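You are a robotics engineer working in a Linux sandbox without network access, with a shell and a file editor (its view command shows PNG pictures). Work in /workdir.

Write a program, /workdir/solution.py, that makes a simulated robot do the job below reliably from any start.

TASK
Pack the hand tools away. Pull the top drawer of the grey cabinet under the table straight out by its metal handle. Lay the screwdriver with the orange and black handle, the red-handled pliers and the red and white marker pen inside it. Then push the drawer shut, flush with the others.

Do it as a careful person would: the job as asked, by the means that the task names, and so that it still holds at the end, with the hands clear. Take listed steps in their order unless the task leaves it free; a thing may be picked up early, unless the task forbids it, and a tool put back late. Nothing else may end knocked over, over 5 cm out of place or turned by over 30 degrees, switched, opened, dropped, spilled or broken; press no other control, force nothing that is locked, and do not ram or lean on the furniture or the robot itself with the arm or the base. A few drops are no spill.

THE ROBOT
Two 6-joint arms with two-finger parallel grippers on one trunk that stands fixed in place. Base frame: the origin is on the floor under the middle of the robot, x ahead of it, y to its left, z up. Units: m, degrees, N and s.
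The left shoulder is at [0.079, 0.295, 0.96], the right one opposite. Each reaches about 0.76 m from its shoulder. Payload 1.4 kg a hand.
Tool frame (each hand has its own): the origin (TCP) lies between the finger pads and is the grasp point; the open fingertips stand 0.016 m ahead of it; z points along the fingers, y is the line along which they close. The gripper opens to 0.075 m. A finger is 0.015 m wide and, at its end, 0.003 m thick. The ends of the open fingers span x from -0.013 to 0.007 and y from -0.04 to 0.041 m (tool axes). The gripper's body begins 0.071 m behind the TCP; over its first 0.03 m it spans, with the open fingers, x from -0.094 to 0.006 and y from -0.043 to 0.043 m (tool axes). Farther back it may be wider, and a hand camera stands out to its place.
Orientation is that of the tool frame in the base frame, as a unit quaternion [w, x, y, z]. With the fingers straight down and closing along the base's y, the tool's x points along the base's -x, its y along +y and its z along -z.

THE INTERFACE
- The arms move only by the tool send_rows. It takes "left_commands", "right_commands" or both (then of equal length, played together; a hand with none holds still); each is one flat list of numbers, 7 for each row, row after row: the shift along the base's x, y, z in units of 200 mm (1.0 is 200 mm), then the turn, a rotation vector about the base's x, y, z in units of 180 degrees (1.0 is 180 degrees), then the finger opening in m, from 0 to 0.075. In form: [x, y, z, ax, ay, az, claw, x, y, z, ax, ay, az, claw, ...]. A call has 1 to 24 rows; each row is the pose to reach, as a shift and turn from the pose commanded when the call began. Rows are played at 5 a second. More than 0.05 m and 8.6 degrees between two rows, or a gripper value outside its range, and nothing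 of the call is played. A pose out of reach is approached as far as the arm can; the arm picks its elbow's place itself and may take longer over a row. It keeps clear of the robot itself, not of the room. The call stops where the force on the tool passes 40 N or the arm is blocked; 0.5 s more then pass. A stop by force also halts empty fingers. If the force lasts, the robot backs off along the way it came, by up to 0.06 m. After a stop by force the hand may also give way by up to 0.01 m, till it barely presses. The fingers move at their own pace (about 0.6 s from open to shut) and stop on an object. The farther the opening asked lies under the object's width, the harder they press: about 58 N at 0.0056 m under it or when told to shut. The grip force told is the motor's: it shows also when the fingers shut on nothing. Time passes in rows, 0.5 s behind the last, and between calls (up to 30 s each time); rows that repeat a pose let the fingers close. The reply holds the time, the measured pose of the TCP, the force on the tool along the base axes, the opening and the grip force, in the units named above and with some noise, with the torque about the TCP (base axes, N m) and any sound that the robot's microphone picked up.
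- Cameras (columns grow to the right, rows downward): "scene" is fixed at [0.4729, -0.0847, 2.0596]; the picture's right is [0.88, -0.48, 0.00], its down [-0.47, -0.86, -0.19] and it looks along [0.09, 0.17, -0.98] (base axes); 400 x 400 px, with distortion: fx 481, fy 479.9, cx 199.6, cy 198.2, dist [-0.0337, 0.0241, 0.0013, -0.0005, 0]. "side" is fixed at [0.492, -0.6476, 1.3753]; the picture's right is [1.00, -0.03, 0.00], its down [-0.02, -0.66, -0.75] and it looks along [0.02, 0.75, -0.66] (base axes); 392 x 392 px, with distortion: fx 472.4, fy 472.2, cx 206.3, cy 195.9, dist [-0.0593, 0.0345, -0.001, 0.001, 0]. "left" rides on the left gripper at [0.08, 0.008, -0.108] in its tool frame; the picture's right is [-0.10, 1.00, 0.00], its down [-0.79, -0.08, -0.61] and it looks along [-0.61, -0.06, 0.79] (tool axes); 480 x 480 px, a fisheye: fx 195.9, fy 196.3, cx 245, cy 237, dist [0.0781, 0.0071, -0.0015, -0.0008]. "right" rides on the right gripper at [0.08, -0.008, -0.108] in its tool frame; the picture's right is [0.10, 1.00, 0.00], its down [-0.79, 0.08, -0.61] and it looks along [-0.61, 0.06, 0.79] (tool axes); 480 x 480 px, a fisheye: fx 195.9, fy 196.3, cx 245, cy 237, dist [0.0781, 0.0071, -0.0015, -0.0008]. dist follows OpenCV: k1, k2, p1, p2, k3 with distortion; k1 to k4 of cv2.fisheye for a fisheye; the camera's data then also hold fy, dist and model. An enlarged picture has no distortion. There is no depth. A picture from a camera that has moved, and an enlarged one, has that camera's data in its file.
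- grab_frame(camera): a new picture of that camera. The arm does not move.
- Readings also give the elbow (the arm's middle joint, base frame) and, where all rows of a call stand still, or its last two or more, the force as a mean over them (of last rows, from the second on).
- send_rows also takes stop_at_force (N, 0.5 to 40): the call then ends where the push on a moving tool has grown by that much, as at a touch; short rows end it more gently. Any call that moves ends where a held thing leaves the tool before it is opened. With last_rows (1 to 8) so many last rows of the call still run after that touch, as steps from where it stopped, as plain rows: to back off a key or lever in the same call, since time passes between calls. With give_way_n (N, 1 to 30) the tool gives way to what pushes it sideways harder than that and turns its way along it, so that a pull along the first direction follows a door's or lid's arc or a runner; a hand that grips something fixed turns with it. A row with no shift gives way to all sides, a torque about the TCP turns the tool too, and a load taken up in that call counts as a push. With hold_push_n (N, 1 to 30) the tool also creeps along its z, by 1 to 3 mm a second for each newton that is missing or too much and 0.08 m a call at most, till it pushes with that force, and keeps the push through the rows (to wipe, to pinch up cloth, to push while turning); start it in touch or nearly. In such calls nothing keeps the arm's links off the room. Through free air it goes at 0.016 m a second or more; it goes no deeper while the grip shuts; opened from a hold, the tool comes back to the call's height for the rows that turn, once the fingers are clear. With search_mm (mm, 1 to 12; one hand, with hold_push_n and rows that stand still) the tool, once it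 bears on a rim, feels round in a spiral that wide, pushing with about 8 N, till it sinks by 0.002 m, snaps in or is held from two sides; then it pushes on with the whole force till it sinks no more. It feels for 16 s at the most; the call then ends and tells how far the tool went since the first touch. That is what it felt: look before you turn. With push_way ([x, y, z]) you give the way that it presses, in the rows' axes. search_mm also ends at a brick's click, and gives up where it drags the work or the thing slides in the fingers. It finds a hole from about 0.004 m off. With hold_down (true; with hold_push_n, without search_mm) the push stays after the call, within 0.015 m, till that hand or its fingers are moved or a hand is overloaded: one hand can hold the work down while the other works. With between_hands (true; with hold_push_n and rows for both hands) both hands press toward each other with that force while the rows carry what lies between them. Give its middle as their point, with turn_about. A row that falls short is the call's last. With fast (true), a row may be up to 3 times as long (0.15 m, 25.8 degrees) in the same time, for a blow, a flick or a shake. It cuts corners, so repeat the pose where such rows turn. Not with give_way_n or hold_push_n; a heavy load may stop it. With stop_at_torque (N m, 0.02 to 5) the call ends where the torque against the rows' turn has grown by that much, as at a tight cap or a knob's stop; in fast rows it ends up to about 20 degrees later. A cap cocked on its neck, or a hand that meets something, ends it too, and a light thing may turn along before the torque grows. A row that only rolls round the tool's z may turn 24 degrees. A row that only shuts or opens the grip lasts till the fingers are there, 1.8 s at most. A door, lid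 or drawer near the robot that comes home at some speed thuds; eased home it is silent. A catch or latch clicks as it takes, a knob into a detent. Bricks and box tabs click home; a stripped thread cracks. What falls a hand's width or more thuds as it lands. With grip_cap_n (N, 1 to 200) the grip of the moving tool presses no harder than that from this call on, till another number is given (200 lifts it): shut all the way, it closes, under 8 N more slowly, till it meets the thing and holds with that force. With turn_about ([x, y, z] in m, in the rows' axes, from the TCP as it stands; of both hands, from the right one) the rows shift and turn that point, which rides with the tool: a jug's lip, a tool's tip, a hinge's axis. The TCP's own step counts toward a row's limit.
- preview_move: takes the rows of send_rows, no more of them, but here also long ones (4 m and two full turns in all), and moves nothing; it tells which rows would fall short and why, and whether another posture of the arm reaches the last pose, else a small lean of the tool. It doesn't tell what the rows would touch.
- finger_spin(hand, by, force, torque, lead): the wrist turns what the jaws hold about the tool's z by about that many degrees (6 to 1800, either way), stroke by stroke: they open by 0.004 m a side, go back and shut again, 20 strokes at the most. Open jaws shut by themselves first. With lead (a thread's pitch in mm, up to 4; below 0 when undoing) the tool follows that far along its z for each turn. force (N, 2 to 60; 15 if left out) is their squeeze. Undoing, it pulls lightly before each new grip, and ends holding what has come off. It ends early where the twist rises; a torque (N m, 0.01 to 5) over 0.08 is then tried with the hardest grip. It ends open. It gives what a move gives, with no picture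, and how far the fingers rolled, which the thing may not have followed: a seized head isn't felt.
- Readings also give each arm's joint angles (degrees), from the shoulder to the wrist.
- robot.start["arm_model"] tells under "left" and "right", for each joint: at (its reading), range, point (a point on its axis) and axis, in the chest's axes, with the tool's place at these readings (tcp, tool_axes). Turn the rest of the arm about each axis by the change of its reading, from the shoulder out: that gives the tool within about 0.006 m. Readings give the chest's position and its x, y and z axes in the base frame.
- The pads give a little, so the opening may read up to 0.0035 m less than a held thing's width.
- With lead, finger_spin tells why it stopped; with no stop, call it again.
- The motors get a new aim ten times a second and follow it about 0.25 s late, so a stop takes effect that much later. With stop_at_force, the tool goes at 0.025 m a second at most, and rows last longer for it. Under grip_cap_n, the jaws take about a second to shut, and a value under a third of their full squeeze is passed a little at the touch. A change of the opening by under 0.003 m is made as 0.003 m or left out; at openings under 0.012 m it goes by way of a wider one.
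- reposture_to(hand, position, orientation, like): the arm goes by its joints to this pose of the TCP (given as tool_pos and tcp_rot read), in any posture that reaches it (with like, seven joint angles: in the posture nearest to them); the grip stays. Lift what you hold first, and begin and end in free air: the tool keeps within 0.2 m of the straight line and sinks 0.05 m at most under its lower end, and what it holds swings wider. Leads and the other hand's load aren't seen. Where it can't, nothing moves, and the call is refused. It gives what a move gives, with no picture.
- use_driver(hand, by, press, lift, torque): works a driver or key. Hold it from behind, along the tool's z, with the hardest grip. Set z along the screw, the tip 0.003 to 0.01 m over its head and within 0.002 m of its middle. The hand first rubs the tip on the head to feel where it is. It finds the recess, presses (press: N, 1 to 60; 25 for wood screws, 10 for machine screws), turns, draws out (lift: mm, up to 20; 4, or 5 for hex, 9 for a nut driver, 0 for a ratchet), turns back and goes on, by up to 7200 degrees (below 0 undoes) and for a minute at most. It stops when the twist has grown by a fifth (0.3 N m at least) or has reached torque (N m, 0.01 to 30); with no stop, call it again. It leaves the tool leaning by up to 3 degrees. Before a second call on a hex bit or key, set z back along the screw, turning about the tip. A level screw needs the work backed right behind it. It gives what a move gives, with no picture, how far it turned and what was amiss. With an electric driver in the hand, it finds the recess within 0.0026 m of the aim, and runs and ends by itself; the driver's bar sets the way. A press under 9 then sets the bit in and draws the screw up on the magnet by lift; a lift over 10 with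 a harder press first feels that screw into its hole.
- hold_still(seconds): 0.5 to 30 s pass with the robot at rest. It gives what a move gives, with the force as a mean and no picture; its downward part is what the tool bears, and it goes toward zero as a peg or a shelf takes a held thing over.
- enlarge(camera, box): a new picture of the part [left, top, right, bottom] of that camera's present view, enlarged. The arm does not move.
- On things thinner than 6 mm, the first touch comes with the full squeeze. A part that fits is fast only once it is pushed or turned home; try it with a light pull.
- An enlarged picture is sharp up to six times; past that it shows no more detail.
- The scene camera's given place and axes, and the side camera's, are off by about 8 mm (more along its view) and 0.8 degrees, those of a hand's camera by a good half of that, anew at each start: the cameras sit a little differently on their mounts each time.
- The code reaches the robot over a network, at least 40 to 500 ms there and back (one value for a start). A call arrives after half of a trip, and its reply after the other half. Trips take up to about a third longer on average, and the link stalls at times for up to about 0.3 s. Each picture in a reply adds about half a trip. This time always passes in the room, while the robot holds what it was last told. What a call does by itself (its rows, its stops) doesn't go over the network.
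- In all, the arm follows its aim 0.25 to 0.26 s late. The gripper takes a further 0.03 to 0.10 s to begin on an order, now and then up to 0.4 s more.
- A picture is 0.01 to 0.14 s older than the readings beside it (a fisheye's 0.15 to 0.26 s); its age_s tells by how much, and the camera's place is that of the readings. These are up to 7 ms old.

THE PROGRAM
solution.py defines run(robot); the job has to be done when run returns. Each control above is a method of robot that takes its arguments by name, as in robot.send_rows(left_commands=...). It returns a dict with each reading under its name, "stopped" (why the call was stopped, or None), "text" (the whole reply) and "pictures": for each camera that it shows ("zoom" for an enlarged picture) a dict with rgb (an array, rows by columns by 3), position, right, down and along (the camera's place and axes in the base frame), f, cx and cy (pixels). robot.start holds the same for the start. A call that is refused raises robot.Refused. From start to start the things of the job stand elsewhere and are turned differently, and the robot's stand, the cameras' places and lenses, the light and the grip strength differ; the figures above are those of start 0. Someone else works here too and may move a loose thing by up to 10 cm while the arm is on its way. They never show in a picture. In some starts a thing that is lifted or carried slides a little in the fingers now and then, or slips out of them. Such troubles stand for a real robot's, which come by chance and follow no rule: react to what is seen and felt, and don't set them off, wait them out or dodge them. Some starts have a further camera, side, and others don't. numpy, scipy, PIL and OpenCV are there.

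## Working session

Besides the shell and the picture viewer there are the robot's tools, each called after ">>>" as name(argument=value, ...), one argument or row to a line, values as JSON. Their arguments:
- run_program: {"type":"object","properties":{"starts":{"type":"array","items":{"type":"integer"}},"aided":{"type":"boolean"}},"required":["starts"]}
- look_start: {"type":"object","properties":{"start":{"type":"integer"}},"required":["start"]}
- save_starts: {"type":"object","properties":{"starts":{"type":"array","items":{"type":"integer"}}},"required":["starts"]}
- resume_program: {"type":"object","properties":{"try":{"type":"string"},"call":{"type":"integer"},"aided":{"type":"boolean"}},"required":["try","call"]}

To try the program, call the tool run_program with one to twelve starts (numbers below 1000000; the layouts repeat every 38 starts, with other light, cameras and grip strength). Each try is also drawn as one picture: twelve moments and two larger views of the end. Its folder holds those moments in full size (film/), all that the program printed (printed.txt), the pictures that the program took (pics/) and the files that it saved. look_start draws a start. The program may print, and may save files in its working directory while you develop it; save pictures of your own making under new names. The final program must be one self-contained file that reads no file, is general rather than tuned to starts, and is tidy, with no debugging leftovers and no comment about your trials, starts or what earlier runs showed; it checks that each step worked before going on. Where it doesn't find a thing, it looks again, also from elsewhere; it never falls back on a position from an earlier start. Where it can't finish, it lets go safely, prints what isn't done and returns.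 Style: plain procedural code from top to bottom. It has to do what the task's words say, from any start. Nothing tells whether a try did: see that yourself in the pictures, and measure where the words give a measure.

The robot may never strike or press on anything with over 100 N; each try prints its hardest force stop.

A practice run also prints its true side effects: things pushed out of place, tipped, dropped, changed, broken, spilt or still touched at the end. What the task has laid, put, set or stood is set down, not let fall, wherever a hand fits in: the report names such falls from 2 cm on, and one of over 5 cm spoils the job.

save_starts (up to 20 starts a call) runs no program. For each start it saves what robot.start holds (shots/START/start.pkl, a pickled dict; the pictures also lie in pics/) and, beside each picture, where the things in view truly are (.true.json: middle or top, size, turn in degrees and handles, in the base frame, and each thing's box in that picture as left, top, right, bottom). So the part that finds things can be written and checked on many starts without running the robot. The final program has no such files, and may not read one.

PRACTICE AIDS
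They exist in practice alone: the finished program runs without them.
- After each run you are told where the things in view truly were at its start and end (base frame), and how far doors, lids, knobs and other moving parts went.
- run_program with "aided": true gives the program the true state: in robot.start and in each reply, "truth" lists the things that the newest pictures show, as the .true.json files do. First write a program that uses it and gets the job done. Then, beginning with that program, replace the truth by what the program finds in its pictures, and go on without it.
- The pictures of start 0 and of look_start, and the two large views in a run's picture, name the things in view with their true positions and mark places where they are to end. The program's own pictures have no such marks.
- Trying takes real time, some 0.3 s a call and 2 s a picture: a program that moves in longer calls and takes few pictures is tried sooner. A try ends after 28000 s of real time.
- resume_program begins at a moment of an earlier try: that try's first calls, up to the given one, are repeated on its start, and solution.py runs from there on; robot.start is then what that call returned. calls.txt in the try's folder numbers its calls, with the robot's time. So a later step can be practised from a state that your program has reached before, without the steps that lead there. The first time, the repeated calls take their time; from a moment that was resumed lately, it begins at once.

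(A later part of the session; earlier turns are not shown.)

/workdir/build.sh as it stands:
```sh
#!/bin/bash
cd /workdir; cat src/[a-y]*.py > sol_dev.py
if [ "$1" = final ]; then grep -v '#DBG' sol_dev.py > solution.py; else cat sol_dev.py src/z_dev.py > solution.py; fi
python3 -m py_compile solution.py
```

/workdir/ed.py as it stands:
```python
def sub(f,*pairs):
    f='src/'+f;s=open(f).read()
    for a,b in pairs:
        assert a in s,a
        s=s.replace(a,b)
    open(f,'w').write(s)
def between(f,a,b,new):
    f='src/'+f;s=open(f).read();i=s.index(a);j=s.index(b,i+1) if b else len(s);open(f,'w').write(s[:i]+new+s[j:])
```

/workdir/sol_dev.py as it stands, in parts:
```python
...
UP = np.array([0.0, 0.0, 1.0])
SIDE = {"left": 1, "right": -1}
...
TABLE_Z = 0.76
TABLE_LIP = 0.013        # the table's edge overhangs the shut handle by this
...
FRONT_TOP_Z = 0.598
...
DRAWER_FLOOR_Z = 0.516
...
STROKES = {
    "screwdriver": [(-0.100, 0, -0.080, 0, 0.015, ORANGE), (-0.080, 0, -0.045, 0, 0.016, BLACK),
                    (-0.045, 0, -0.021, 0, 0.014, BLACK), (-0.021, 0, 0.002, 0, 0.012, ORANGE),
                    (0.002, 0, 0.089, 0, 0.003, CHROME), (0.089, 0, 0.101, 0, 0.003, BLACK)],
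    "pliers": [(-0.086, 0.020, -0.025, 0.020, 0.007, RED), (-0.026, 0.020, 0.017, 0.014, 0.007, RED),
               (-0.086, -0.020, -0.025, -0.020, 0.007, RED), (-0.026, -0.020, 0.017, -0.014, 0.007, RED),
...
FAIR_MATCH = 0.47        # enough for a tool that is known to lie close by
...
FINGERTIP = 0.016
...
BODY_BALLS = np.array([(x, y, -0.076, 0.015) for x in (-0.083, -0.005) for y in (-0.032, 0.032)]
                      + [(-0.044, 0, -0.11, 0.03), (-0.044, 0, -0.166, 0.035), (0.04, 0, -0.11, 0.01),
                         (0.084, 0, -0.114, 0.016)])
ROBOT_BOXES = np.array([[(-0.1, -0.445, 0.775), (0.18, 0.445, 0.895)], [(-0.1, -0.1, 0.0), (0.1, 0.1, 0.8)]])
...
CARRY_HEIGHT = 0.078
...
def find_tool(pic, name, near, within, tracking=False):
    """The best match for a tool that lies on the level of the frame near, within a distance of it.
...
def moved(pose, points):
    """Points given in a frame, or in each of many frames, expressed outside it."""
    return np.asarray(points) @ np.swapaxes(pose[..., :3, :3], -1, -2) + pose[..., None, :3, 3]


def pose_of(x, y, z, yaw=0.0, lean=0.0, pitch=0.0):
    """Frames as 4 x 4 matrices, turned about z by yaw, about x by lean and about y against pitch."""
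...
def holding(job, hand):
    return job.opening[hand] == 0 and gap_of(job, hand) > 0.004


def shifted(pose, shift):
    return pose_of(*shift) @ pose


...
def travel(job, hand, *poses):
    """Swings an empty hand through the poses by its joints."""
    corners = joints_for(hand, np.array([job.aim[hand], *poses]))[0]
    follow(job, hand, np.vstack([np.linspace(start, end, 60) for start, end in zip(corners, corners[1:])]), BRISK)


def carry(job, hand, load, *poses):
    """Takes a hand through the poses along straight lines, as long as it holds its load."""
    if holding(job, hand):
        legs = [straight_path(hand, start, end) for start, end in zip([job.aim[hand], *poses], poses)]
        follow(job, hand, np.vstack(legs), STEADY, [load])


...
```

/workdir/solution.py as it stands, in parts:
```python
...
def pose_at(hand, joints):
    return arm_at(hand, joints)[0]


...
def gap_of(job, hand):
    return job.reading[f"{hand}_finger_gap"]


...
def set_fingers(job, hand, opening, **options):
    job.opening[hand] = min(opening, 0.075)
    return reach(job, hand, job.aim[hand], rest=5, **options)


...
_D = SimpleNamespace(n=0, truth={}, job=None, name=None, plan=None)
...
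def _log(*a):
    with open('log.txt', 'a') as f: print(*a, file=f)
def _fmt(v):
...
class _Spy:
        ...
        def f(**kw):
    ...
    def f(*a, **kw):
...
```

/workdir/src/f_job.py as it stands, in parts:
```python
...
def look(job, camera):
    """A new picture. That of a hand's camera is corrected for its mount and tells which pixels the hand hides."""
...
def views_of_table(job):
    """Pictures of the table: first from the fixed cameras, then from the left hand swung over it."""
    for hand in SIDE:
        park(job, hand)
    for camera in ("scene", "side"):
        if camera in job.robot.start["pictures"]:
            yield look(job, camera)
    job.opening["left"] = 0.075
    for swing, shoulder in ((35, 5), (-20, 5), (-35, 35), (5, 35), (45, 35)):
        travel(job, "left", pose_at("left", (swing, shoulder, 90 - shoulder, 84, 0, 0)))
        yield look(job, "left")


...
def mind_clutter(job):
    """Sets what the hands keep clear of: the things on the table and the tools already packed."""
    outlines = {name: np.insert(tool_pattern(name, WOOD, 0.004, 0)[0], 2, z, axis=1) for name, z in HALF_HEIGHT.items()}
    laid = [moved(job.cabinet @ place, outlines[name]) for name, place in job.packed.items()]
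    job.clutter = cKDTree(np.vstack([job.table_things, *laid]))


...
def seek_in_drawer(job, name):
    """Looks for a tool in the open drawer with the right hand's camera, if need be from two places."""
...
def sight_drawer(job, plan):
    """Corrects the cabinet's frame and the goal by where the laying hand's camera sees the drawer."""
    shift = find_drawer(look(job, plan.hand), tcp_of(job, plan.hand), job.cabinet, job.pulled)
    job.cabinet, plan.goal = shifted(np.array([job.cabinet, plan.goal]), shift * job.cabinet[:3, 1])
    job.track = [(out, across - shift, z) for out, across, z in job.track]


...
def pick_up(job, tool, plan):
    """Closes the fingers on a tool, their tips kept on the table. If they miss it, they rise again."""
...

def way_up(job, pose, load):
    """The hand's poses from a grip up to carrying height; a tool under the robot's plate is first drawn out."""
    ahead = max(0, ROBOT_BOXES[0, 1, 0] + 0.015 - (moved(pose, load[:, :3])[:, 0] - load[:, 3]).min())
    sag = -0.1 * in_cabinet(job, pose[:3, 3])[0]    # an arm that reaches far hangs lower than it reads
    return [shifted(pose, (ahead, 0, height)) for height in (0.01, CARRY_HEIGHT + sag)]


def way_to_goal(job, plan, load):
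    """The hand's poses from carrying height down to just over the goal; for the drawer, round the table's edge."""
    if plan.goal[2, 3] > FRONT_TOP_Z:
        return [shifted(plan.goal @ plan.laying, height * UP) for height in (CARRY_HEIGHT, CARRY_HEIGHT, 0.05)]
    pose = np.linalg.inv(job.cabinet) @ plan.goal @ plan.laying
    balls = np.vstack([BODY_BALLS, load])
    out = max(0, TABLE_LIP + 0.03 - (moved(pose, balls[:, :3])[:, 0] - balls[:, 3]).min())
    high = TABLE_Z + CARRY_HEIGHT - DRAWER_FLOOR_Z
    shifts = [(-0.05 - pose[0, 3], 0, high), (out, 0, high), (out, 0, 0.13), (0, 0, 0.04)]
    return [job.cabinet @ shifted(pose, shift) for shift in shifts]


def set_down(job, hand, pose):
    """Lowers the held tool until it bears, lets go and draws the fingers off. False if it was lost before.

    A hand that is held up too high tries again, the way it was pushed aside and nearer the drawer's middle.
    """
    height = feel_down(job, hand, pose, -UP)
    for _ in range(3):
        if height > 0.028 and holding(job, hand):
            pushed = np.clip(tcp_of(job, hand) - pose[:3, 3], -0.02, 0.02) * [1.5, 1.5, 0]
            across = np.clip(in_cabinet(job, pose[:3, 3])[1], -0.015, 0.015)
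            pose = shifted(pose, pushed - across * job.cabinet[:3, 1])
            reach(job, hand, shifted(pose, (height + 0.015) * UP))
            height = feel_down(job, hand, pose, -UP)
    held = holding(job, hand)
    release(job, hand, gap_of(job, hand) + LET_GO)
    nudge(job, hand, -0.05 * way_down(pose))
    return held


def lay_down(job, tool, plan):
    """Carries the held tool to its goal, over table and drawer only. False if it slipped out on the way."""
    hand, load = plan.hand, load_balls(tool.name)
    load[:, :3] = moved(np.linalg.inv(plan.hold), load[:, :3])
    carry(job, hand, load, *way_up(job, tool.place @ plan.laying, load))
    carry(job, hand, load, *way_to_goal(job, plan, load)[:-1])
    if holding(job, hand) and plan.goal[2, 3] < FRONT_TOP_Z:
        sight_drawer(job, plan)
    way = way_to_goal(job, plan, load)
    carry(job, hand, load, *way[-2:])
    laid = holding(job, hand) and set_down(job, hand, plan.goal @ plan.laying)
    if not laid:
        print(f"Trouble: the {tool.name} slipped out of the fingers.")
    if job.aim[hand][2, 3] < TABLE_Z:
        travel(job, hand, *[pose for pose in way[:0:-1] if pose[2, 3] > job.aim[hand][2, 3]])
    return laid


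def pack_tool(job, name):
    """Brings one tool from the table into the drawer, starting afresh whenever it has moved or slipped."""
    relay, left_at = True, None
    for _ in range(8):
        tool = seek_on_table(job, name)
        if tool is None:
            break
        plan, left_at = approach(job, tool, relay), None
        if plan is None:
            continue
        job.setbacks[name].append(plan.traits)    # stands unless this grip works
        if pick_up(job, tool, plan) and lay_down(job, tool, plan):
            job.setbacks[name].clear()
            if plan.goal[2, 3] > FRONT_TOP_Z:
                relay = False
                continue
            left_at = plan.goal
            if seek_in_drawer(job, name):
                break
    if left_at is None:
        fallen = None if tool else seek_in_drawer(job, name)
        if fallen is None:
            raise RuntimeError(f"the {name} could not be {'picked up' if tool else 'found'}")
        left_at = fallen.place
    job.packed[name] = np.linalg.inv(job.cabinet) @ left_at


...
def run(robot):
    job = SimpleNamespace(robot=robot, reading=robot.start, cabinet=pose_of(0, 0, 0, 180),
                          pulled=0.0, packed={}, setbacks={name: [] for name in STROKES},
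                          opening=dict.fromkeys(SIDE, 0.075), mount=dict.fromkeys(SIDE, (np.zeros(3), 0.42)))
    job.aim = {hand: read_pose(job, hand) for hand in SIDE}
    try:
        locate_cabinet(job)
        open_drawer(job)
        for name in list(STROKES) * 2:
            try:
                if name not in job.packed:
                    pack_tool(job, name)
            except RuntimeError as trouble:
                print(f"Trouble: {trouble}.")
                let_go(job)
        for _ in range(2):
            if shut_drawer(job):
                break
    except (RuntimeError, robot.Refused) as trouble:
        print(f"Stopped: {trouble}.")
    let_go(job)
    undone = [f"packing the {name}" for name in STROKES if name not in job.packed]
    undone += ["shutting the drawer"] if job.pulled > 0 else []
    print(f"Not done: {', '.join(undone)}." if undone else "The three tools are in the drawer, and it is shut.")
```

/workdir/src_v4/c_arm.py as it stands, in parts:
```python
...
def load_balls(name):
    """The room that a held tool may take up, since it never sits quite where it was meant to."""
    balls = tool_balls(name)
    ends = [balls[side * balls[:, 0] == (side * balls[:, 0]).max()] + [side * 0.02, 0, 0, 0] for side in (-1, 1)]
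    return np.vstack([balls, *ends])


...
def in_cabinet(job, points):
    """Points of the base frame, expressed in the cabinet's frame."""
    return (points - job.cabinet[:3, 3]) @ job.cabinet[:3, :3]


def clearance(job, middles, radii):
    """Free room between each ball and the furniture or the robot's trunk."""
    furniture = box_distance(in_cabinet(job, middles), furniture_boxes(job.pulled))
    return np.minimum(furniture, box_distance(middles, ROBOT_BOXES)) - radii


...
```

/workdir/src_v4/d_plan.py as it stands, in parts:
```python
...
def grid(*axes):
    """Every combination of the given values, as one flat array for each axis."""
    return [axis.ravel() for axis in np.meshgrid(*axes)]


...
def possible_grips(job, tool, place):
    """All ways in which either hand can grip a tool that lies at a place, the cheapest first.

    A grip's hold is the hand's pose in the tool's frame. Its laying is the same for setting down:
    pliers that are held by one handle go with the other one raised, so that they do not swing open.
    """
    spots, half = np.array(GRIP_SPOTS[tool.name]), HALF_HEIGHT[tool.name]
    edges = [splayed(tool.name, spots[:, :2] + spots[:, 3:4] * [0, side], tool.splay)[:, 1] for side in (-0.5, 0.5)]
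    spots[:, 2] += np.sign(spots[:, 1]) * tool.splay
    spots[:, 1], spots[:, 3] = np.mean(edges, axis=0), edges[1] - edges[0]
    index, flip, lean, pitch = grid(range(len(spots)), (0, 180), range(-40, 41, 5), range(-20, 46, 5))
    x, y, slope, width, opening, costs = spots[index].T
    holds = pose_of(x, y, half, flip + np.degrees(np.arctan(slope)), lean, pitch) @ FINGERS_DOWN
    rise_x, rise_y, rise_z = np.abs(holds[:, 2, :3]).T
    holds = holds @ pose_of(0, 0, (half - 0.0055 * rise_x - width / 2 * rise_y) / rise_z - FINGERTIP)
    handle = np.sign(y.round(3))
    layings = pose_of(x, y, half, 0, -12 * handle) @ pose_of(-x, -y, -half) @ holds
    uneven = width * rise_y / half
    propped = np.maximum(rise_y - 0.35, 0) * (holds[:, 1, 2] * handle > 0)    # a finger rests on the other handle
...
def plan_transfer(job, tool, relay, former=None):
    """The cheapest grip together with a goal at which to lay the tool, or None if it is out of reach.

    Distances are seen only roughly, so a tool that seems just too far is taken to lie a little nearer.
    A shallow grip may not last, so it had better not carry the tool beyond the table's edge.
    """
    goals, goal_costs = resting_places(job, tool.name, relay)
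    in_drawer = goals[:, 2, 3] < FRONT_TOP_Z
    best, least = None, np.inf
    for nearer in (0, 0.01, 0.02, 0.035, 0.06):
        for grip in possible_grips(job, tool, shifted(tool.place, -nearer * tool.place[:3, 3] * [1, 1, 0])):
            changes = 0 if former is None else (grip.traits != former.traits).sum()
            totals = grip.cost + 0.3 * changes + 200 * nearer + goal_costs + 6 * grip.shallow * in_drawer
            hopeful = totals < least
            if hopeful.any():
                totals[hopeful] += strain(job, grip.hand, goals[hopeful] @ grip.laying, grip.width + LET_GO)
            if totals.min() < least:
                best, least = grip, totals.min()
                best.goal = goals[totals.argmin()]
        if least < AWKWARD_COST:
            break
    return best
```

```bash
cd /workdir && python3 - <<'EOF'
from ed import *
sub('c_arm.py',('''def clearance(job, middles, radii):''','''def in_drawer(poses):
    return poses[..., 2, 3] < FRONT_TOP_Z


def clearance(job, middles, radii):'''))
sub('d_plan.py',
('''    """All ways in which either hand can grip a tool that lies at a place, the cheapest first.

    A grip's hold is the hand's pose in the tool's frame. Its laying is the same for setting down:
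    pliers that are held by one handle go with the other one raised, so that they do not swing open.
''','''    """All ways in which a hand can grip a tool that lies at a place, the cheapest first.

    A grip's hold is the hand's pose in the tool's frame. Its laying is the same for setting down:
    pliers that are held by one handle go with the other one raised, so that they do not swing open.
    In the drawer, only the right hand grips, and it opens as little as it may.
'''),
('''    index, flip, lean, pitch = grid(''','''    if in_drawer(place):
        spots[:, 4] = np.minimum(spots[:, 4], spots[:, 3] + 0.021)
    index, flip, lean, pitch = grid('''),
('''    for hand in SIDE:
        traits''','''    for hand in ["right"] if in_drawer(place) else SIDE:
        traits'''),
('''    Distances are seen only roughly, so a tool that seems just too far is taken to lie a little nearer.
''','''    Places are seen only roughly, so a tool that seems just too far from the robot, or from the middle
    of the drawer that it lies in, is taken to lie a little nearer.
'''),
('''    in_drawer = goals[:, 2, 3] < FRONT_TOP_Z
''','''    handy = job.cabinet @ pose_of(0.1, 0, 0) if in_drawer(tool.place) else np.eye(4)
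    toward = (handy - tool.place)[:3, 3] * [1, 1, 0]
'''),
('''    for nearer in (0, 0.01, 0.02, 0.035, 0.06):
        for grip in possible_grips(job, tool, shifted(tool.place, -nearer * tool.place[:3, 3] * [1, 1, 0])):
''','''    for nearer in (0, 0.008, 0.016, 0.028, 0.048):
        for grip in possible_grips(job, tool, shifted(tool.place, nearer * toward / np.linalg.norm(toward))):
'''),
('''200 * nearer + goal_costs + 6 * grip.shallow * in_drawer
''','''240 * nearer + goal_costs + 6 * grip.shallow * in_drawer(goals)
'''))
between('f_job.py','def way_up(','def set_down(','''def way_onto(job, pose, *load):
    """The hand's poses from carrying height down to just over a pose; for the drawer, round the table's edge."""
    if not in_drawer(pose):
        return [shifted(pose, height * UP) for height in (CARRY_HEIGHT, CARRY_HEIGHT, 0.05)]
    pose = np.linalg.inv(job.cabinet) @ pose
    balls = np.vstack([BODY_BALLS, *load])
    out = max(0, TABLE_LIP + 0.03 - (moved(pose, balls[:, :3])[:, 0] - balls[:, 3]).min())
    high = TABLE_Z + CARRY_HEIGHT - DRAWER_FLOOR_Z
    shifts = [(-0.05 - pose[0, 3], 0, high), (out, 0, high), (out, 0, 0.13), (0, 0, 0.04)]
    return [job.cabinet @ shifted(pose, shift) for shift in shifts]


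def way_up(job, pose, load):
    """The hand's poses from a grip up to where it may turn; a tool under the robot's plate is first drawn out."""
    if in_drawer(pose):
        return way_onto(job, pose, load)[:1:-1]
    ahead = max(0, ROBOT_BOXES[0, 1, 0] + 0.015 - (moved(pose, load[:, :3])[:, 0] - load[:, 3]).min())
    sag = -0.1 * in_cabinet(job, pose[:3, 3])[0]    # an arm that reaches far hangs lower than it reads
    return [shifted(pose, (ahead, 0, height)) for height in (0.01, CARRY_HEIGHT + sag)]


def leave_drawer(job, hand):
    """Takes a hand that is below the table up past its edge."""
    z = job.aim[hand][2, 3]
    if z < TABLE_Z:
        way = way_onto(job, shifted(job.aim[hand], (DRAWER_FLOOR_Z + FINGERTIP - z) * UP))
        travel(job, hand, *[pose for pose in way[:0:-1] if pose[2, 3] > z])


''')
between('f_job.py','def lay_down(','def pack_tool(','''def lay_down(job, tool, plan):
    """Carries the held tool to its goal, over table and drawer only. False if it slipped out on the way."""
    hand, load = plan.hand, load_balls(tool.name)
    load[:, :3] = moved(np.linalg.inv(plan.hold), load[:, :3])
    way = way_onto(job, plan.goal @ plan.laying, load)
    carry(job, hand, load, *way_up(job, tool.place @ plan.laying, load))
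    carry(job, hand, load, *way[-2 if in_drawer(tool.place) else 0:-1])
    if holding(job, hand) and in_drawer(plan.goal):
        sight_drawer(job, plan)
    carry(job, hand, load, *way_onto(job, plan.goal @ plan.laying, load)[-2:])
    laid = holding(job, hand) and set_down(job, hand, plan.goal @ plan.laying)
    if not laid:
        print(f"Trouble: the {tool.name} slipped out of the fingers.")
    leave_drawer(job, hand)
    return laid


def lay_anew(job, name):
    """Takes up a tool that has fallen into the drawer, where it may lie askew, and lays it flat.

    Gives where it lies in the end, or None if it is not seen there.
    """
    for tries_left in (3, 2, 1, 0):
        tool = seek_in_drawer(job, name)
        if tool is None:
            return None
        mind_clutter(job)
        plan = plan_transfer(job, tool, False) if tries_left else None
        if plan is None:
            return tool.place
        job.setbacks[name].append(plan.traits)
        job.opening[plan.hand] = plan.opening
        for stretch in (slice(1, 3), slice(3, 4)):
            travel(job, plan.hand, *way_onto(job, tool.place @ plan.hold)[stretch])
            seen = find_tool(look(job, plan.hand), name, tool.place, 0.06, tracking=True)
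            if seen.score > FAIR_MATCH:
                tool.place = seen.place @ pose_of((tool.place - seen.place)[:, 3] @ seen.place[:, 0], 0, 0)
        if pick_up(job, tool, plan) and lay_down(job, tool, plan):
            return plan.goal
        leave_drawer(job, plan.hand)


''')
sub('f_job.py',
('''            if plan.goal[2, 3] > FRONT_TOP_Z:
''','''            if not in_drawer(plan.goal):
'''),
('''    if left_at is None:
        fallen = None if tool else seek_in_drawer(job, name)
        if fallen is None:
            raise RuntimeError(f"the {name} could not be {'picked up' if tool else 'found'}")
        left_at = fallen.place
''','''    if left_at is None and tool is None:
        left_at = lay_anew(job, name)
    if left_at is None:
        raise RuntimeError(f"the {name} could not be {'picked up' if tool else 'found'}")
'''),
('''pulled=0.0, packed={}, setbacks={name: [] for name in STROKES},
''','''pulled=0.0, packed={}, table_things=np.empty((0, 3)), setbacks={name: [] for name in STROKES},
'''))
EOF
./build.sh && ./mk.sh | sed 's/JUMP.*//' ; cat > t45.py <<'EOF'
from sol_dev import *
import time
rng=np.random.default_rng(0)
for cab in [(0.43,-0.02),(0.47,-0.06),(0.43,0.05),(0.43,-0.09)]:
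  job=SimpleNamespace(cabinet=pose_of(*cab,0,-135),pulled=0.3,packed={},table_things=np.empty((0,3)),setbacks={n:[] for n in STROKES})
  mind_clutter(job)
  for name,o,a,y in [('marker',0.229,0,90),('marker',0.229,0.02,-90),('marker',0.1,0.09,0),('marker',0.1,-0.09,0),('marker',-0.02,0,90),('marker',-0.06,0,0),('marker',0.12,0,45),('screwdriver',0.08,0.08,0),('screwdriver',0.08,-0.08,180),('screwdriver',0.02,0,20),('pliers',0.1,0.07,0),('pliers',0.1,0,90)]:
    t=SimpleNamespace(name=name,place=job.cabinet@pose_of(o,a,DRAWER_FLOOR_Z,y),splay=0)
    p=plan_transfer(job,t,False)
    print(name[:3],o,a,y,None if p is None else f'{p.traits[1:]} {p.cost:.1f}',end=' | ')
  print()
EOF
python3 t45.py | sed 's/  */ /g'
```

```text
38
0 in P[180,2,-35,20]l6> l5> 
1 in P[180,5,15,45]l4> 
2 in P[180,5,25,25]l4(12,5,180) 
3 in P[0,3,30,35]l6> 
4 in P[0,5,-30,5]l5(10,5,180) 
5 in SELF 0.0 b27 ld/lay_down/carry/follow 
6 in l0> P[180,5,25,20]l4> r1> 
9 in P[180,5,30,30]l5> l0> 
11 in P[0,2,15,40]l3(14,5,15) 
12 in P[180,5,15,30]l3(12,5,180) 
14 in l0> P[0,6,-5,40]l3> 
15 in l0> P[180,6,30,35]l6> l1> 
17 in l0> P[0,2,20,30]l4(12,5,15) l1> 
18 in l3> 
22 in SELF 0.001 b19 seek_on_table/views_of_table/park/travel/follow 
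23 in l3> 
24 in P[0,2,20,40]l4(14,5,15) 
25 in P[180,6,25,40]l5(12,5,180) 
26 in P[0,3,20,40]l5> l4> 
28 in P[180,5,20,20]l3(12,5,180) 
29 in P[0,2,20,35]l4(14,5,15) 
30 in P[0,5,20,45]l5(6,4,165) 
31 in SELF 0.0 b9 pick_up/feel_down/nudge/reach 
33 in P[180,2,-10,45]l3(6,4,-0) 
37 in 
mar 0.229 0 90 [180 5 30 5] 7.0 | mar 0.229 0.02 -90 [ 0 4 30 5] 6.8 | mar 0.1 0.09 0 [180 7 15 10] 7.4 | mar 0.1 -0.09 0 [180 7 -10 10] 8.4 | mar -0.02 0 90 [ 0 3 30 5] 4.7 | mar -0.06 0 0 [180 7 -5 45] 7.5 | mar 0.12 0 45 [180 4 -5 15] 0.5 | scr 0.08 0.08 0 [180 1 -30 40] 6.6 | scr 0.08 -0.08 180 [ 0 2 20 10] 5.6 | scr 0.02 0 20 [180 1 -30 45] 7.4 | pli 0.1 0.07 0 [180 3 -10 35] 3.4 | pli 0.1 0 90 None | 
mar 0.229 0 90 [180 5 30 5] 7.0 | mar 0.229 0.02 -90 [ 0 4 30 5] 6.8 | mar 0.1 0.09 0 [180 6 15 10] 6.9 | mar 0.1 -0.09 0 [180 7 -15 10] 7.9 | mar -0.02 0 90 [ 0 3 30 5] 4.4 | mar -0.06 0 0 [180 7 -5 45] 7.2 | mar 0.12 0 45 [180 4 -5 15] 0.5 | scr 0.08 0.08 0 [180 1 -30 35] 6.4 | scr 0.08 -0.08 180 [ 0 2 -20 10] 8.1 | scr 0.02 0 20 [180 1 -30 45] 7.3 | pli 0.1 0.07 0 [180 3 -10 35] 3.4 | pli 0.1 0 90 None | 
mar 0.229 0 90 [180 6 30 10] 7.1 | mar 0.229 0.02 -90 [ 0 3 30 5] 6.8 | mar 0.1 0.09 0 [180 7 15 10] 7.6 | mar 0.1 -0.09 0 [180 2 30 30] 9.2 | mar -0.02 0 90 [180 6 -30 10] 5.1 | mar -0.06 0 0 [180 7 -5 45] 7.6 | mar 0.12 0 45 [180 4 -5 15] 0.5 | scr 0.08 0.08 0 [180 1 -30 40] 6.6 | scr 0.08 -0.08 180 [ 0 2 20 10] 5.6 | scr 0.02 0 20 [180 1 -30 45] 7.5 | pli 0.1 0.07 0 [180 3 -10 35] 3.4 | pli 0.1 0 90 None | 
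mar 0.229 0 90 [180 5 30 5] 7.0 | mar 0.229 0.02 -90 [ 0 4 30 5] 6.8 | mar 0.1 0.09 0 [180 6 15 10] 6.5 | mar 0.1 -0.09 0 [180 7 -10 10] 8.3 | mar -0.02 0 90 [ 0 3 30 5] 4.4 | mar -0.06 0 0 [180 7 -5 45] 7.2 | mar 0.12 0 45 [180 5 -5 10] 0.5 | scr 0.08 0.08 0 [180 1 -30 35] 6.4 | scr 0.08 -0.08 180 [ 0 2 20 5] 6.0 | scr 0.02 0 20 [180 1 -30 45] 7.3 | pli 0.1 0.07 0 [180 3 -10 35] 3.4 | pli 0.1 0 90 None | /workdir/sol_dev.py:600: RuntimeWarning: invalid value encountered in divide
  for grip in possible_grips(job, tool, shifted(tool.place, nearer * toward / np.linalg.norm(toward))):
```

```bash
cd /workdir && python3 - <<'EOF'
from ed import *
sub('d_plan.py',
('''    toward = (handy - tool.place)[:3, 3] * [1, 1, 0]
''','''    toward = (handy - tool.place)[:3, 3] * [1, 1, 0]
    toward /= max(np.linalg.norm(toward), 0.05)
'''),
('nearer * toward / np.linalg.norm(toward))','nearer * toward)'))
EOF
cat > exp/drop.py <<'EOF'

# ---- practice harness: opens the fingers once for each tool on its way down into the drawer
_play = play
_DROPPED = set()
def play(job, hand, path, step, rest=0, **options):
    names = [f.name for f in _tb.extract_stack()]
    if 'carry' in names and _D.name in _WHICH and _D.name not in _DROPPED and in_drawer(_D.plan.goal) and pose_at(hand, path[-1])[2, 3] < 0.72:
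        centres = in_cabinet(job, (pose_at(hand, path) @ np.linalg.inv(_D.plan.hold))[:, :3, 3])
        first = np.argmax(centres[:, 0] > 0.03)
        share = np.random.default_rng(int(abs(job.robot.start['left_tool_pos'][0]) * 1e4) + int(job.cabinet[0, 3] * 1e5) + len(_D.name)).random()
        share = _WHICH[_D.name] + share * (1 - _WHICH[_D.name])
        i = int(first + share * (len(path) - 1 - first))
        _DROPPED.add(_D.name)
        if _play(job, hand, path[:i + 1], step):
            set_fingers(job, hand, gap_of(job, hand) + 0.02)
            set_fingers(job, hand, 0.0)
        _log(_D.n, 'DROP', _D.name, _fmt(centres[i]))
        return False
    return _play(job, hand, path, step, rest, **options)
_WHICH = {'screwdriver': 0.0, 'pliers': 0.0, 'marker': 0.0}
EOF
./build.sh && cat exp/drop.py >> solution.py && python3 -m py_compile solution.py
```

```text
(no output)
```

>>> run_program(
  starts=[400,404,408,413],
  aided=true,
)

```text
start 400: the program ran to its end; ended at 778 s after 330 calls; force stops 0; side effects: marker was dropped, not set down; screwdriver was dropped, not set down; pliers was dropped, not set down; picture: runs/051_start400/film.png
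truly, at the start (base frame, m): top drawer middle [0.585, 0.133, 0.537], slid to 0.0 (shut 0.0, open 0.315); cross screwdriver middle [0.41, 0.212, 0.775], turned -73.0 degrees; pliers middle [0.645, 0.482, 0.768], turned -49.0 degrees; marker pen middle [0.672, 0.173, 0.769], turned 134.0 degrees; parts brush middle [0.559, 0.403, 0.768], turned -37.0 degrees; scorched armature middle [0.401, 0.588, 0.768], turned -53.0 degrees; sponge middle [0.7, 0.29, 0.776]; rear wheelset middle [0.454, 0.589, 0.769], turned -70.0 degrees; parts tray middle [0.421, 0.605, 0.767], turned -45.0 degrees; split tyre middle [0.382, 0.615, 0.767], turned -45.0 degrees; cleaning rag middle [0.611, 0.156, 0.623], its own corners [[0.452, 0.147, 0.623], [0.613, 0.0, 0.624], [0.762, 0.162, 0.623], [0.601, 0.309, 0.624]], 100% lying open
truly, at the end (base frame, m): top drawer middle [0.585, 0.133, 0.537], slid to -0.0 (shut 0.0, open 0.315); cross screwdriver middle [0.646, 0.136, 0.531], turned 46.0 degrees; pliers middle [0.61, 0.169, 0.523], turned 17.0 degrees; marker pen middle [0.599, 0.134, 0.527], turned 28.0 degrees; parts box latch middle [0.209, 0.774, 0.782], turned to 13.0 degrees (shut 0.0, open 110.0); parts box lid middle [0.235, 0.798, 0.786], turned to 6.8 degrees (shut 0.0, open 172.0); motor bulkhead middle [0.209, 0.803, 0.766], turned 39.0 degrees; motor end bell middle [0.202, 0.812, 0.773], turned -42.0 degrees; parts box middle [0.235, 0.797, 0.77], turned -45.0 degrees; slot car chassis middle [0.248, 0.793, 0.771], turned -45.0 degrees; brush holder middle [0.277, 0.766, 0.769], turned -45.0 degrees; front axle middle [0.216, 0.824, 0.776], turned -38.0 degrees; slot car chassis middle [0.256, 0.799, 0.771], turned -45.0 degrees; front axle middle [0.219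, 0.831, 0.777], turned -35.0 degrees; body clip middle [0.284, 0.78, 0.769], turned -45.0 degrees; rear axle middle [0.213, 0.837, 0.773], turned -58.0 degrees
truly, parts that move: top drawer slides from 0 (shut) to 315 (open) mm: 0 at the start, 0 to 289.2 on the way, -0 at the end; throttle plunger slides from 0 (shut) to 13 (open) mm: -0 at the start, -0 to -0 on the way, -0 at the end; second drawer slides from 0 (shut) to 315 (open) mm: 0 at the start, 0 to 0 on the way, 0 at the end; third drawer slides from 0 (shut) to 315 (open) mm: 0 at the start, 0 to 0 on the way, 0 at the end; fourth drawer slides from 0 (shut) to 315 (open) mm: 0 at the start, 0 to 0 on the way, 0 at the end; armature tester button slides from 0 (shut) to 3 (open) mm: -0 at the start, -0 to -0 on the way, -0 at the end; gauss meter button slides from 0 (shut) to 3 (open) mm: -0 at the start, -0 to -0 on the way, -0 at the end; parts box latch turns from 0 (shut) to 110 (open) degrees: 13 at the start, 13 to 13 on the way, 13 at the end
Trouble: the screwdriver slipped out of the fingers.
Trouble: the pliers slipped out of the fingers.
Trouble: the marker slipped out of the fingers.
The three tools are in the drawer, and it is shut.

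start 404: the program ran to its end; ended at 688 s after 365 calls; force stops 0; side effects: pliers was dropped, not set down; marker was dropped, not set down; screwdriver was dropped, not set down; cross screwdriver was let fall 16 cm into its place; pliers was let fall 25 cm into its place; marker pen was let fall 15 cm into its place; picture: runs/051_start404/film.png
truly, at the start (base frame, m): top drawer middle [0.585, 0.133, 0.537], slid to 0.0 (shut 0.0, open 0.315); cross screwdriver middle [0.338, 0.311, 0.775], turned 135.0 degrees; pliers middle [0.718, 0.476, 0.768], turned -46.0 degrees; marker pen middle [0.672, 0.112, 0.769], turned 46.0 degrees; parts brush middle [0.558, 0.403, 0.768], turned -37.0 degrees; scorched armature middle [0.401, 0.588, 0.768], turned -53.0 degrees; sponge middle [0.7, 0.29, 0.776]; rear wheelset middle [0.454, 0.59, 0.769], turned -70.0 degrees; parts tray middle [0.42, 0.605, 0.767], turned -45.0 degrees; split tyre middle [0.382, 0.615, 0.767], turned -45.0 degrees; motor armature middle [0.429, 0.626, 0.768], turned -25.0 degrees
truly, at the end (base frame, m): top drawer middle [0.585, 0.133, 0.537], slid to -0.0 (shut 0.0, open 0.315); cross screwdriver middle [0.598, 0.186, 0.527], turned 29.0 degrees; pliers middle [0.636, 0.112, 0.524], turned 46.0 degrees; marker pen middle [0.58, 0.135, 0.528], turned 31.0 degrees; parts box latch middle [0.208, 0.774, 0.782], turned to 13.0 degrees (shut 0.0, open 110.0); parts box lid middle [0.235, 0.798, 0.786], turned to 6.8 degrees (shut 0.0, open 172.0); motor bulkhead middle [0.209, 0.803, 0.766], turned 39.0 degrees; motor end bell middle [0.202, 0.812, 0.773], turned -42.0 degrees; brush holder middle [0.277, 0.766, 0.769], turned -45.0 degrees; slot car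 chassis middle [0.248, 0.793, 0.771], turned -45.0 degrees; parts box middle [0.235, 0.797, 0.77], turned -45.0 degrees; front axle middle [0.216, 0.824, 0.776], turned -38.0 degrees; slot car chassis middle [0.256, 0.799, 0.771], turned -45.0 degrees; body clip middle [0.284, 0.78, 0.769], turned -45.0 degrees; front axle middle [0.219, 0.831, 0.777], turned -35.0 degrees; slot car chassis middle [0.263, 0.806, 0.771], turned -45.0 degrees
truly, parts that move: top drawer slides from 0 (shut) to 315 (open) mm: 0 at the start, 0 to 296.6 on the way, -0 at the end; parts box latch turns from 0 (shut) to 110 (open) degrees: 13 at the start, 13 to 13 on the way, 13 at the end; parts box lid turns from 0 (shut) to 172 (open) degrees: 6.8 at the start, 6.8 to 6.8 on the way, 6.8 at the end; gauss meter button slides from 0 (shut) to 3 (open) mm: -0 at the start, -0 to -0 on the way, -0 at the end; second drawer slides from 0 (shut) to 315 (open) mm: 0 at the start, 0 to 0 on the way, 0 at the end; third drawer slides from 0 (shut) to 315 (open) mm: 0 at the start, 0 to 0 on the way, 0 at the end; fourth drawer slides from 0 (shut) to 315 (open) mm: 0 at the start, 0 to 0 on the way, 0 at the end; armature tester button slides from 0 (shut) to 3 (open) mm: -0 at the start, -0 to -0 on the way, -0 at the end
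Trouble: the screwdriver slipped out of the fingers.
Trouble: the pliers slipped out of the fingers.
Trouble: the marker slipped out of the fingers.
The three tools are in the drawer, and it is shut.

start 408: the program ran to its end; ended at 668 s after 349 calls; force stops 0; side effects: marker was dropped, not set down; pliers was dropped, not set down; screwdriver was dropped, not set down; cross screwdriver was let fall 29 cm into its place; pliers was let fall 25 cm into its place; marker pen was let fall 27 cm into its place; picture: runs/051_start408/film.png
truly, at the start (base frame, m): top drawer middle [0.585, 0.062, 0.537], slid to 0.0 (shut 0.0, open 0.315); cross screwdriver middle [0.298, 0.214, 0.775], turned -75.0 degrees; pliers middle [0.682, 0.398, 0.768], turned 117.0 degrees; marker pen middle [0.554, 0.093, 0.769], turned -42.0 degrees; parts brush middle [0.559, 0.332, 0.768], turned -37.0 degrees; sponge middle [0.7, 0.219, 0.776]; scorched armature middle [0.401, 0.517, 0.768], turned -53.0 degrees
truly, at the end (base frame, m): top drawer middle [0.585, 0.062, 0.537], slid to -0.0 (shut 0.0, open 0.315); cross screwdriver middle [0.596, 0.123, 0.528], turned -132.0 degrees; pliers middle [0.606, 0.035, 0.525], turned 37.0 degrees; marker pen middle [0.556, 0.063, 0.528], turned 36.0 degrees; parts box latch middle [0.209, 0.704, 0.782], turned to 13.0 degrees (shut 0.0, open 110.0); slot car tyre middle [0.227, 0.713, 0.772], turned -1.0 degrees; parts box lid middle [0.235, 0.727, 0.786], turned to 6.8 degrees (shut 0.0, open 172.0); motor armature middle [0.255, 0.687, 0.774], turned -107.0 degrees; motor end bell middle [0.202, 0.741, 0.773], turned -42.0 degrees; motor bulkhead middle [0.209, 0.732, 0.766], turned 39.0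 degrees; motor armature middle [0.261, 0.678, 0.765], turned -150.0 degrees; parts box middle [0.235, 0.726, 0.77], turned -45.0 degrees; slot car chassis middle [0.248, 0.722, 0.771], turned -45.0 degrees; front axle middle [0.216, 0.754, 0.776], turned -38.0 degrees; brush holder middle [0.277, 0.695, 0.769], turned -45.0 degrees; front axle middle [0.219, 0.761, 0.777], turned -35.0 degrees
truly, parts that move: top drawer slides from 0 (shut) to 315 (open) mm: 0 at the start, 0 to 296 on the way, -0 at the end; parts box lid turns from 0 (shut) to 172 (open) degrees: 6.8 at the start, 6.8 to 6.8 on the way, 6.8 at the end; gauss meter button slides from 0 (shut) to 3 (open) mm: -0 at the start, -0 to -0 on the way, -0 at the end; second drawer slides from 0 (shut) to 315 (open) mm: 0 at the start, 0 to 0 on the way, 0 at the end; third drawer slides from 0 (shut) to 315 (open) mm: 0 at the start, 0 to 0 on the way, 0 at the end; fourth drawer slides from 0 (shut) to 315 (open) mm: 0 at the start, 0 to 0 on the way, 0 at the end; armature tester button slides from 0 (shut) to 3 (open) mm: -0 at the start, -0 to -0 on the way, -0 at the end; bench scale tare button slides from 0 (shut) to 2 (open) mm: -0 at the start, -0 to -0 on the way, -0 at the end
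Trouble: the screwdriver slipped out of the fingers.
Trouble: the pliers slipped out of the fingers.
Trouble: the marker slipped out of the fingers.
The three tools are in the drawer, and it is shut.

start 413: the program ran to its end; ended at 684 s after 317 calls; force stops 1, the hardest at 40 N; side effects: pliers was dropped, not set down; marker was dropped, not set down; pliers was let fall 29 cm into its place; marker pen was let fall 27 cm into its place; picture: runs/051_start413/film.png
truly, at the start (base frame, m): top drawer middle [0.585, 0.203, 0.537], slid to 0.0 (shut 0.0, open 0.315); cross screwdriver middle [0.421, 0.365, 0.775], turned 105.0 degrees; pliers middle [0.646, 0.572, 0.768], turned -113.0 degrees; marker pen middle [0.499, 0.247, 0.769], turned 48.0 degrees; parts brush middle [0.559, 0.474, 0.768], turned -37.0 degrees; scorched armature middle [0.401, 0.658, 0.768], turned -53.0 degrees; rear wheelset middle [0.454, 0.66, 0.769], turned -70.0 degrees; split tyre middle [0.382, 0.686, 0.767], turned -45.0 degrees; parts tray middle [0.421, 0.675, 0.767], turned -45.0 degrees
truly, at the end (base frame, m): top drawer middle [0.585, 0.203, 0.537], slid to 0.0 (shut 0.0, open 0.315); cross screwdriver middle [0.538, 0.198, 0.552], turned 163.0 degrees; pliers middle [0.643, 0.194, 0.531], turned 69.0 degrees; marker pen middle [0.608, 0.287, 0.523], turned -117.0 degrees; parts box latch middle [0.209, 0.845, 0.782], turned to 13.0 degrees (shut 0.0, open 110.0); brush holder middle [0.277, 0.837, 0.769], turned -45.0 degrees; parts box lid middle [0.235, 0.869, 0.786], turned to 6.8 degrees (shut 0.0, open 172.0); slot car chassis middle [0.248, 0.863, 0.771], turned -45.0 degrees; motor end bell middle [0.202, 0.882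, 0.773], turned -42.0 degrees; parts box middle [0.235, 0.867, 0.77], turned -45.0 degrees; body clip middle [0.284, 0.85, 0.769], turned -45.0 degrees; slot car chassis middle [0.256, 0.87, 0.771], turned -45.0 degrees; parts tray middle [0.421, 0.675, 0.767], turned -45.0 degrees; front axle middle [0.216, 0.895, 0.776], turned -38.0 degrees; slot car chassis middle [0.263, 0.877, 0.771], turned -45.0 degrees; rear wheelset middle [0.454, 0.66, 0.769], turned -70.0 degrees
truly, parts that move: top drawer slides from 0 (shut) to 315 (open) mm: 0 at the start, 0 to 297.3 on the way, 0 at the end; parts box latch turns from 0 (shut) to 110 (open) degrees: 13 at the start, 13 to 13 on the way, 13 at the end; second drawer slides from 0 (shut) to 315 (open) mm: 0 at the start, 0 to 0 on the way, 0 at the end; third drawer slides from 0 (shut) to 315 (open) mm: 0 at the start, 0 to 0 on the way, 0 at the end; armature tester button slides from 0 (shut) to 3 (open) mm: -0 at the start, -0 to -0 on the way, -0 at the end; bench scale tare button slides from 0 (shut) to 2 (open) mm: -0 at the start, -0 to -0 on the way, -0 at the end; parts box lid turns from 0 (shut) to 172 (open) degrees: 6.8 at the start, 6.8 to 6.8 on the way, 6.8 at the end; gauss meter button slides from 0 (shut) to 3 (open) mm: -0 at the start, -0 to -0 on the way, -0 at the end
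Trouble: the screwdriver slipped out of the fingers.
Trouble: the pliers slipped out of the fingers.
Trouble: the pliers could not be found.
Trouble: the marker slipped out of the fingers.
Trouble: the pliers could not be found.
Not done: packing the pliers.
```

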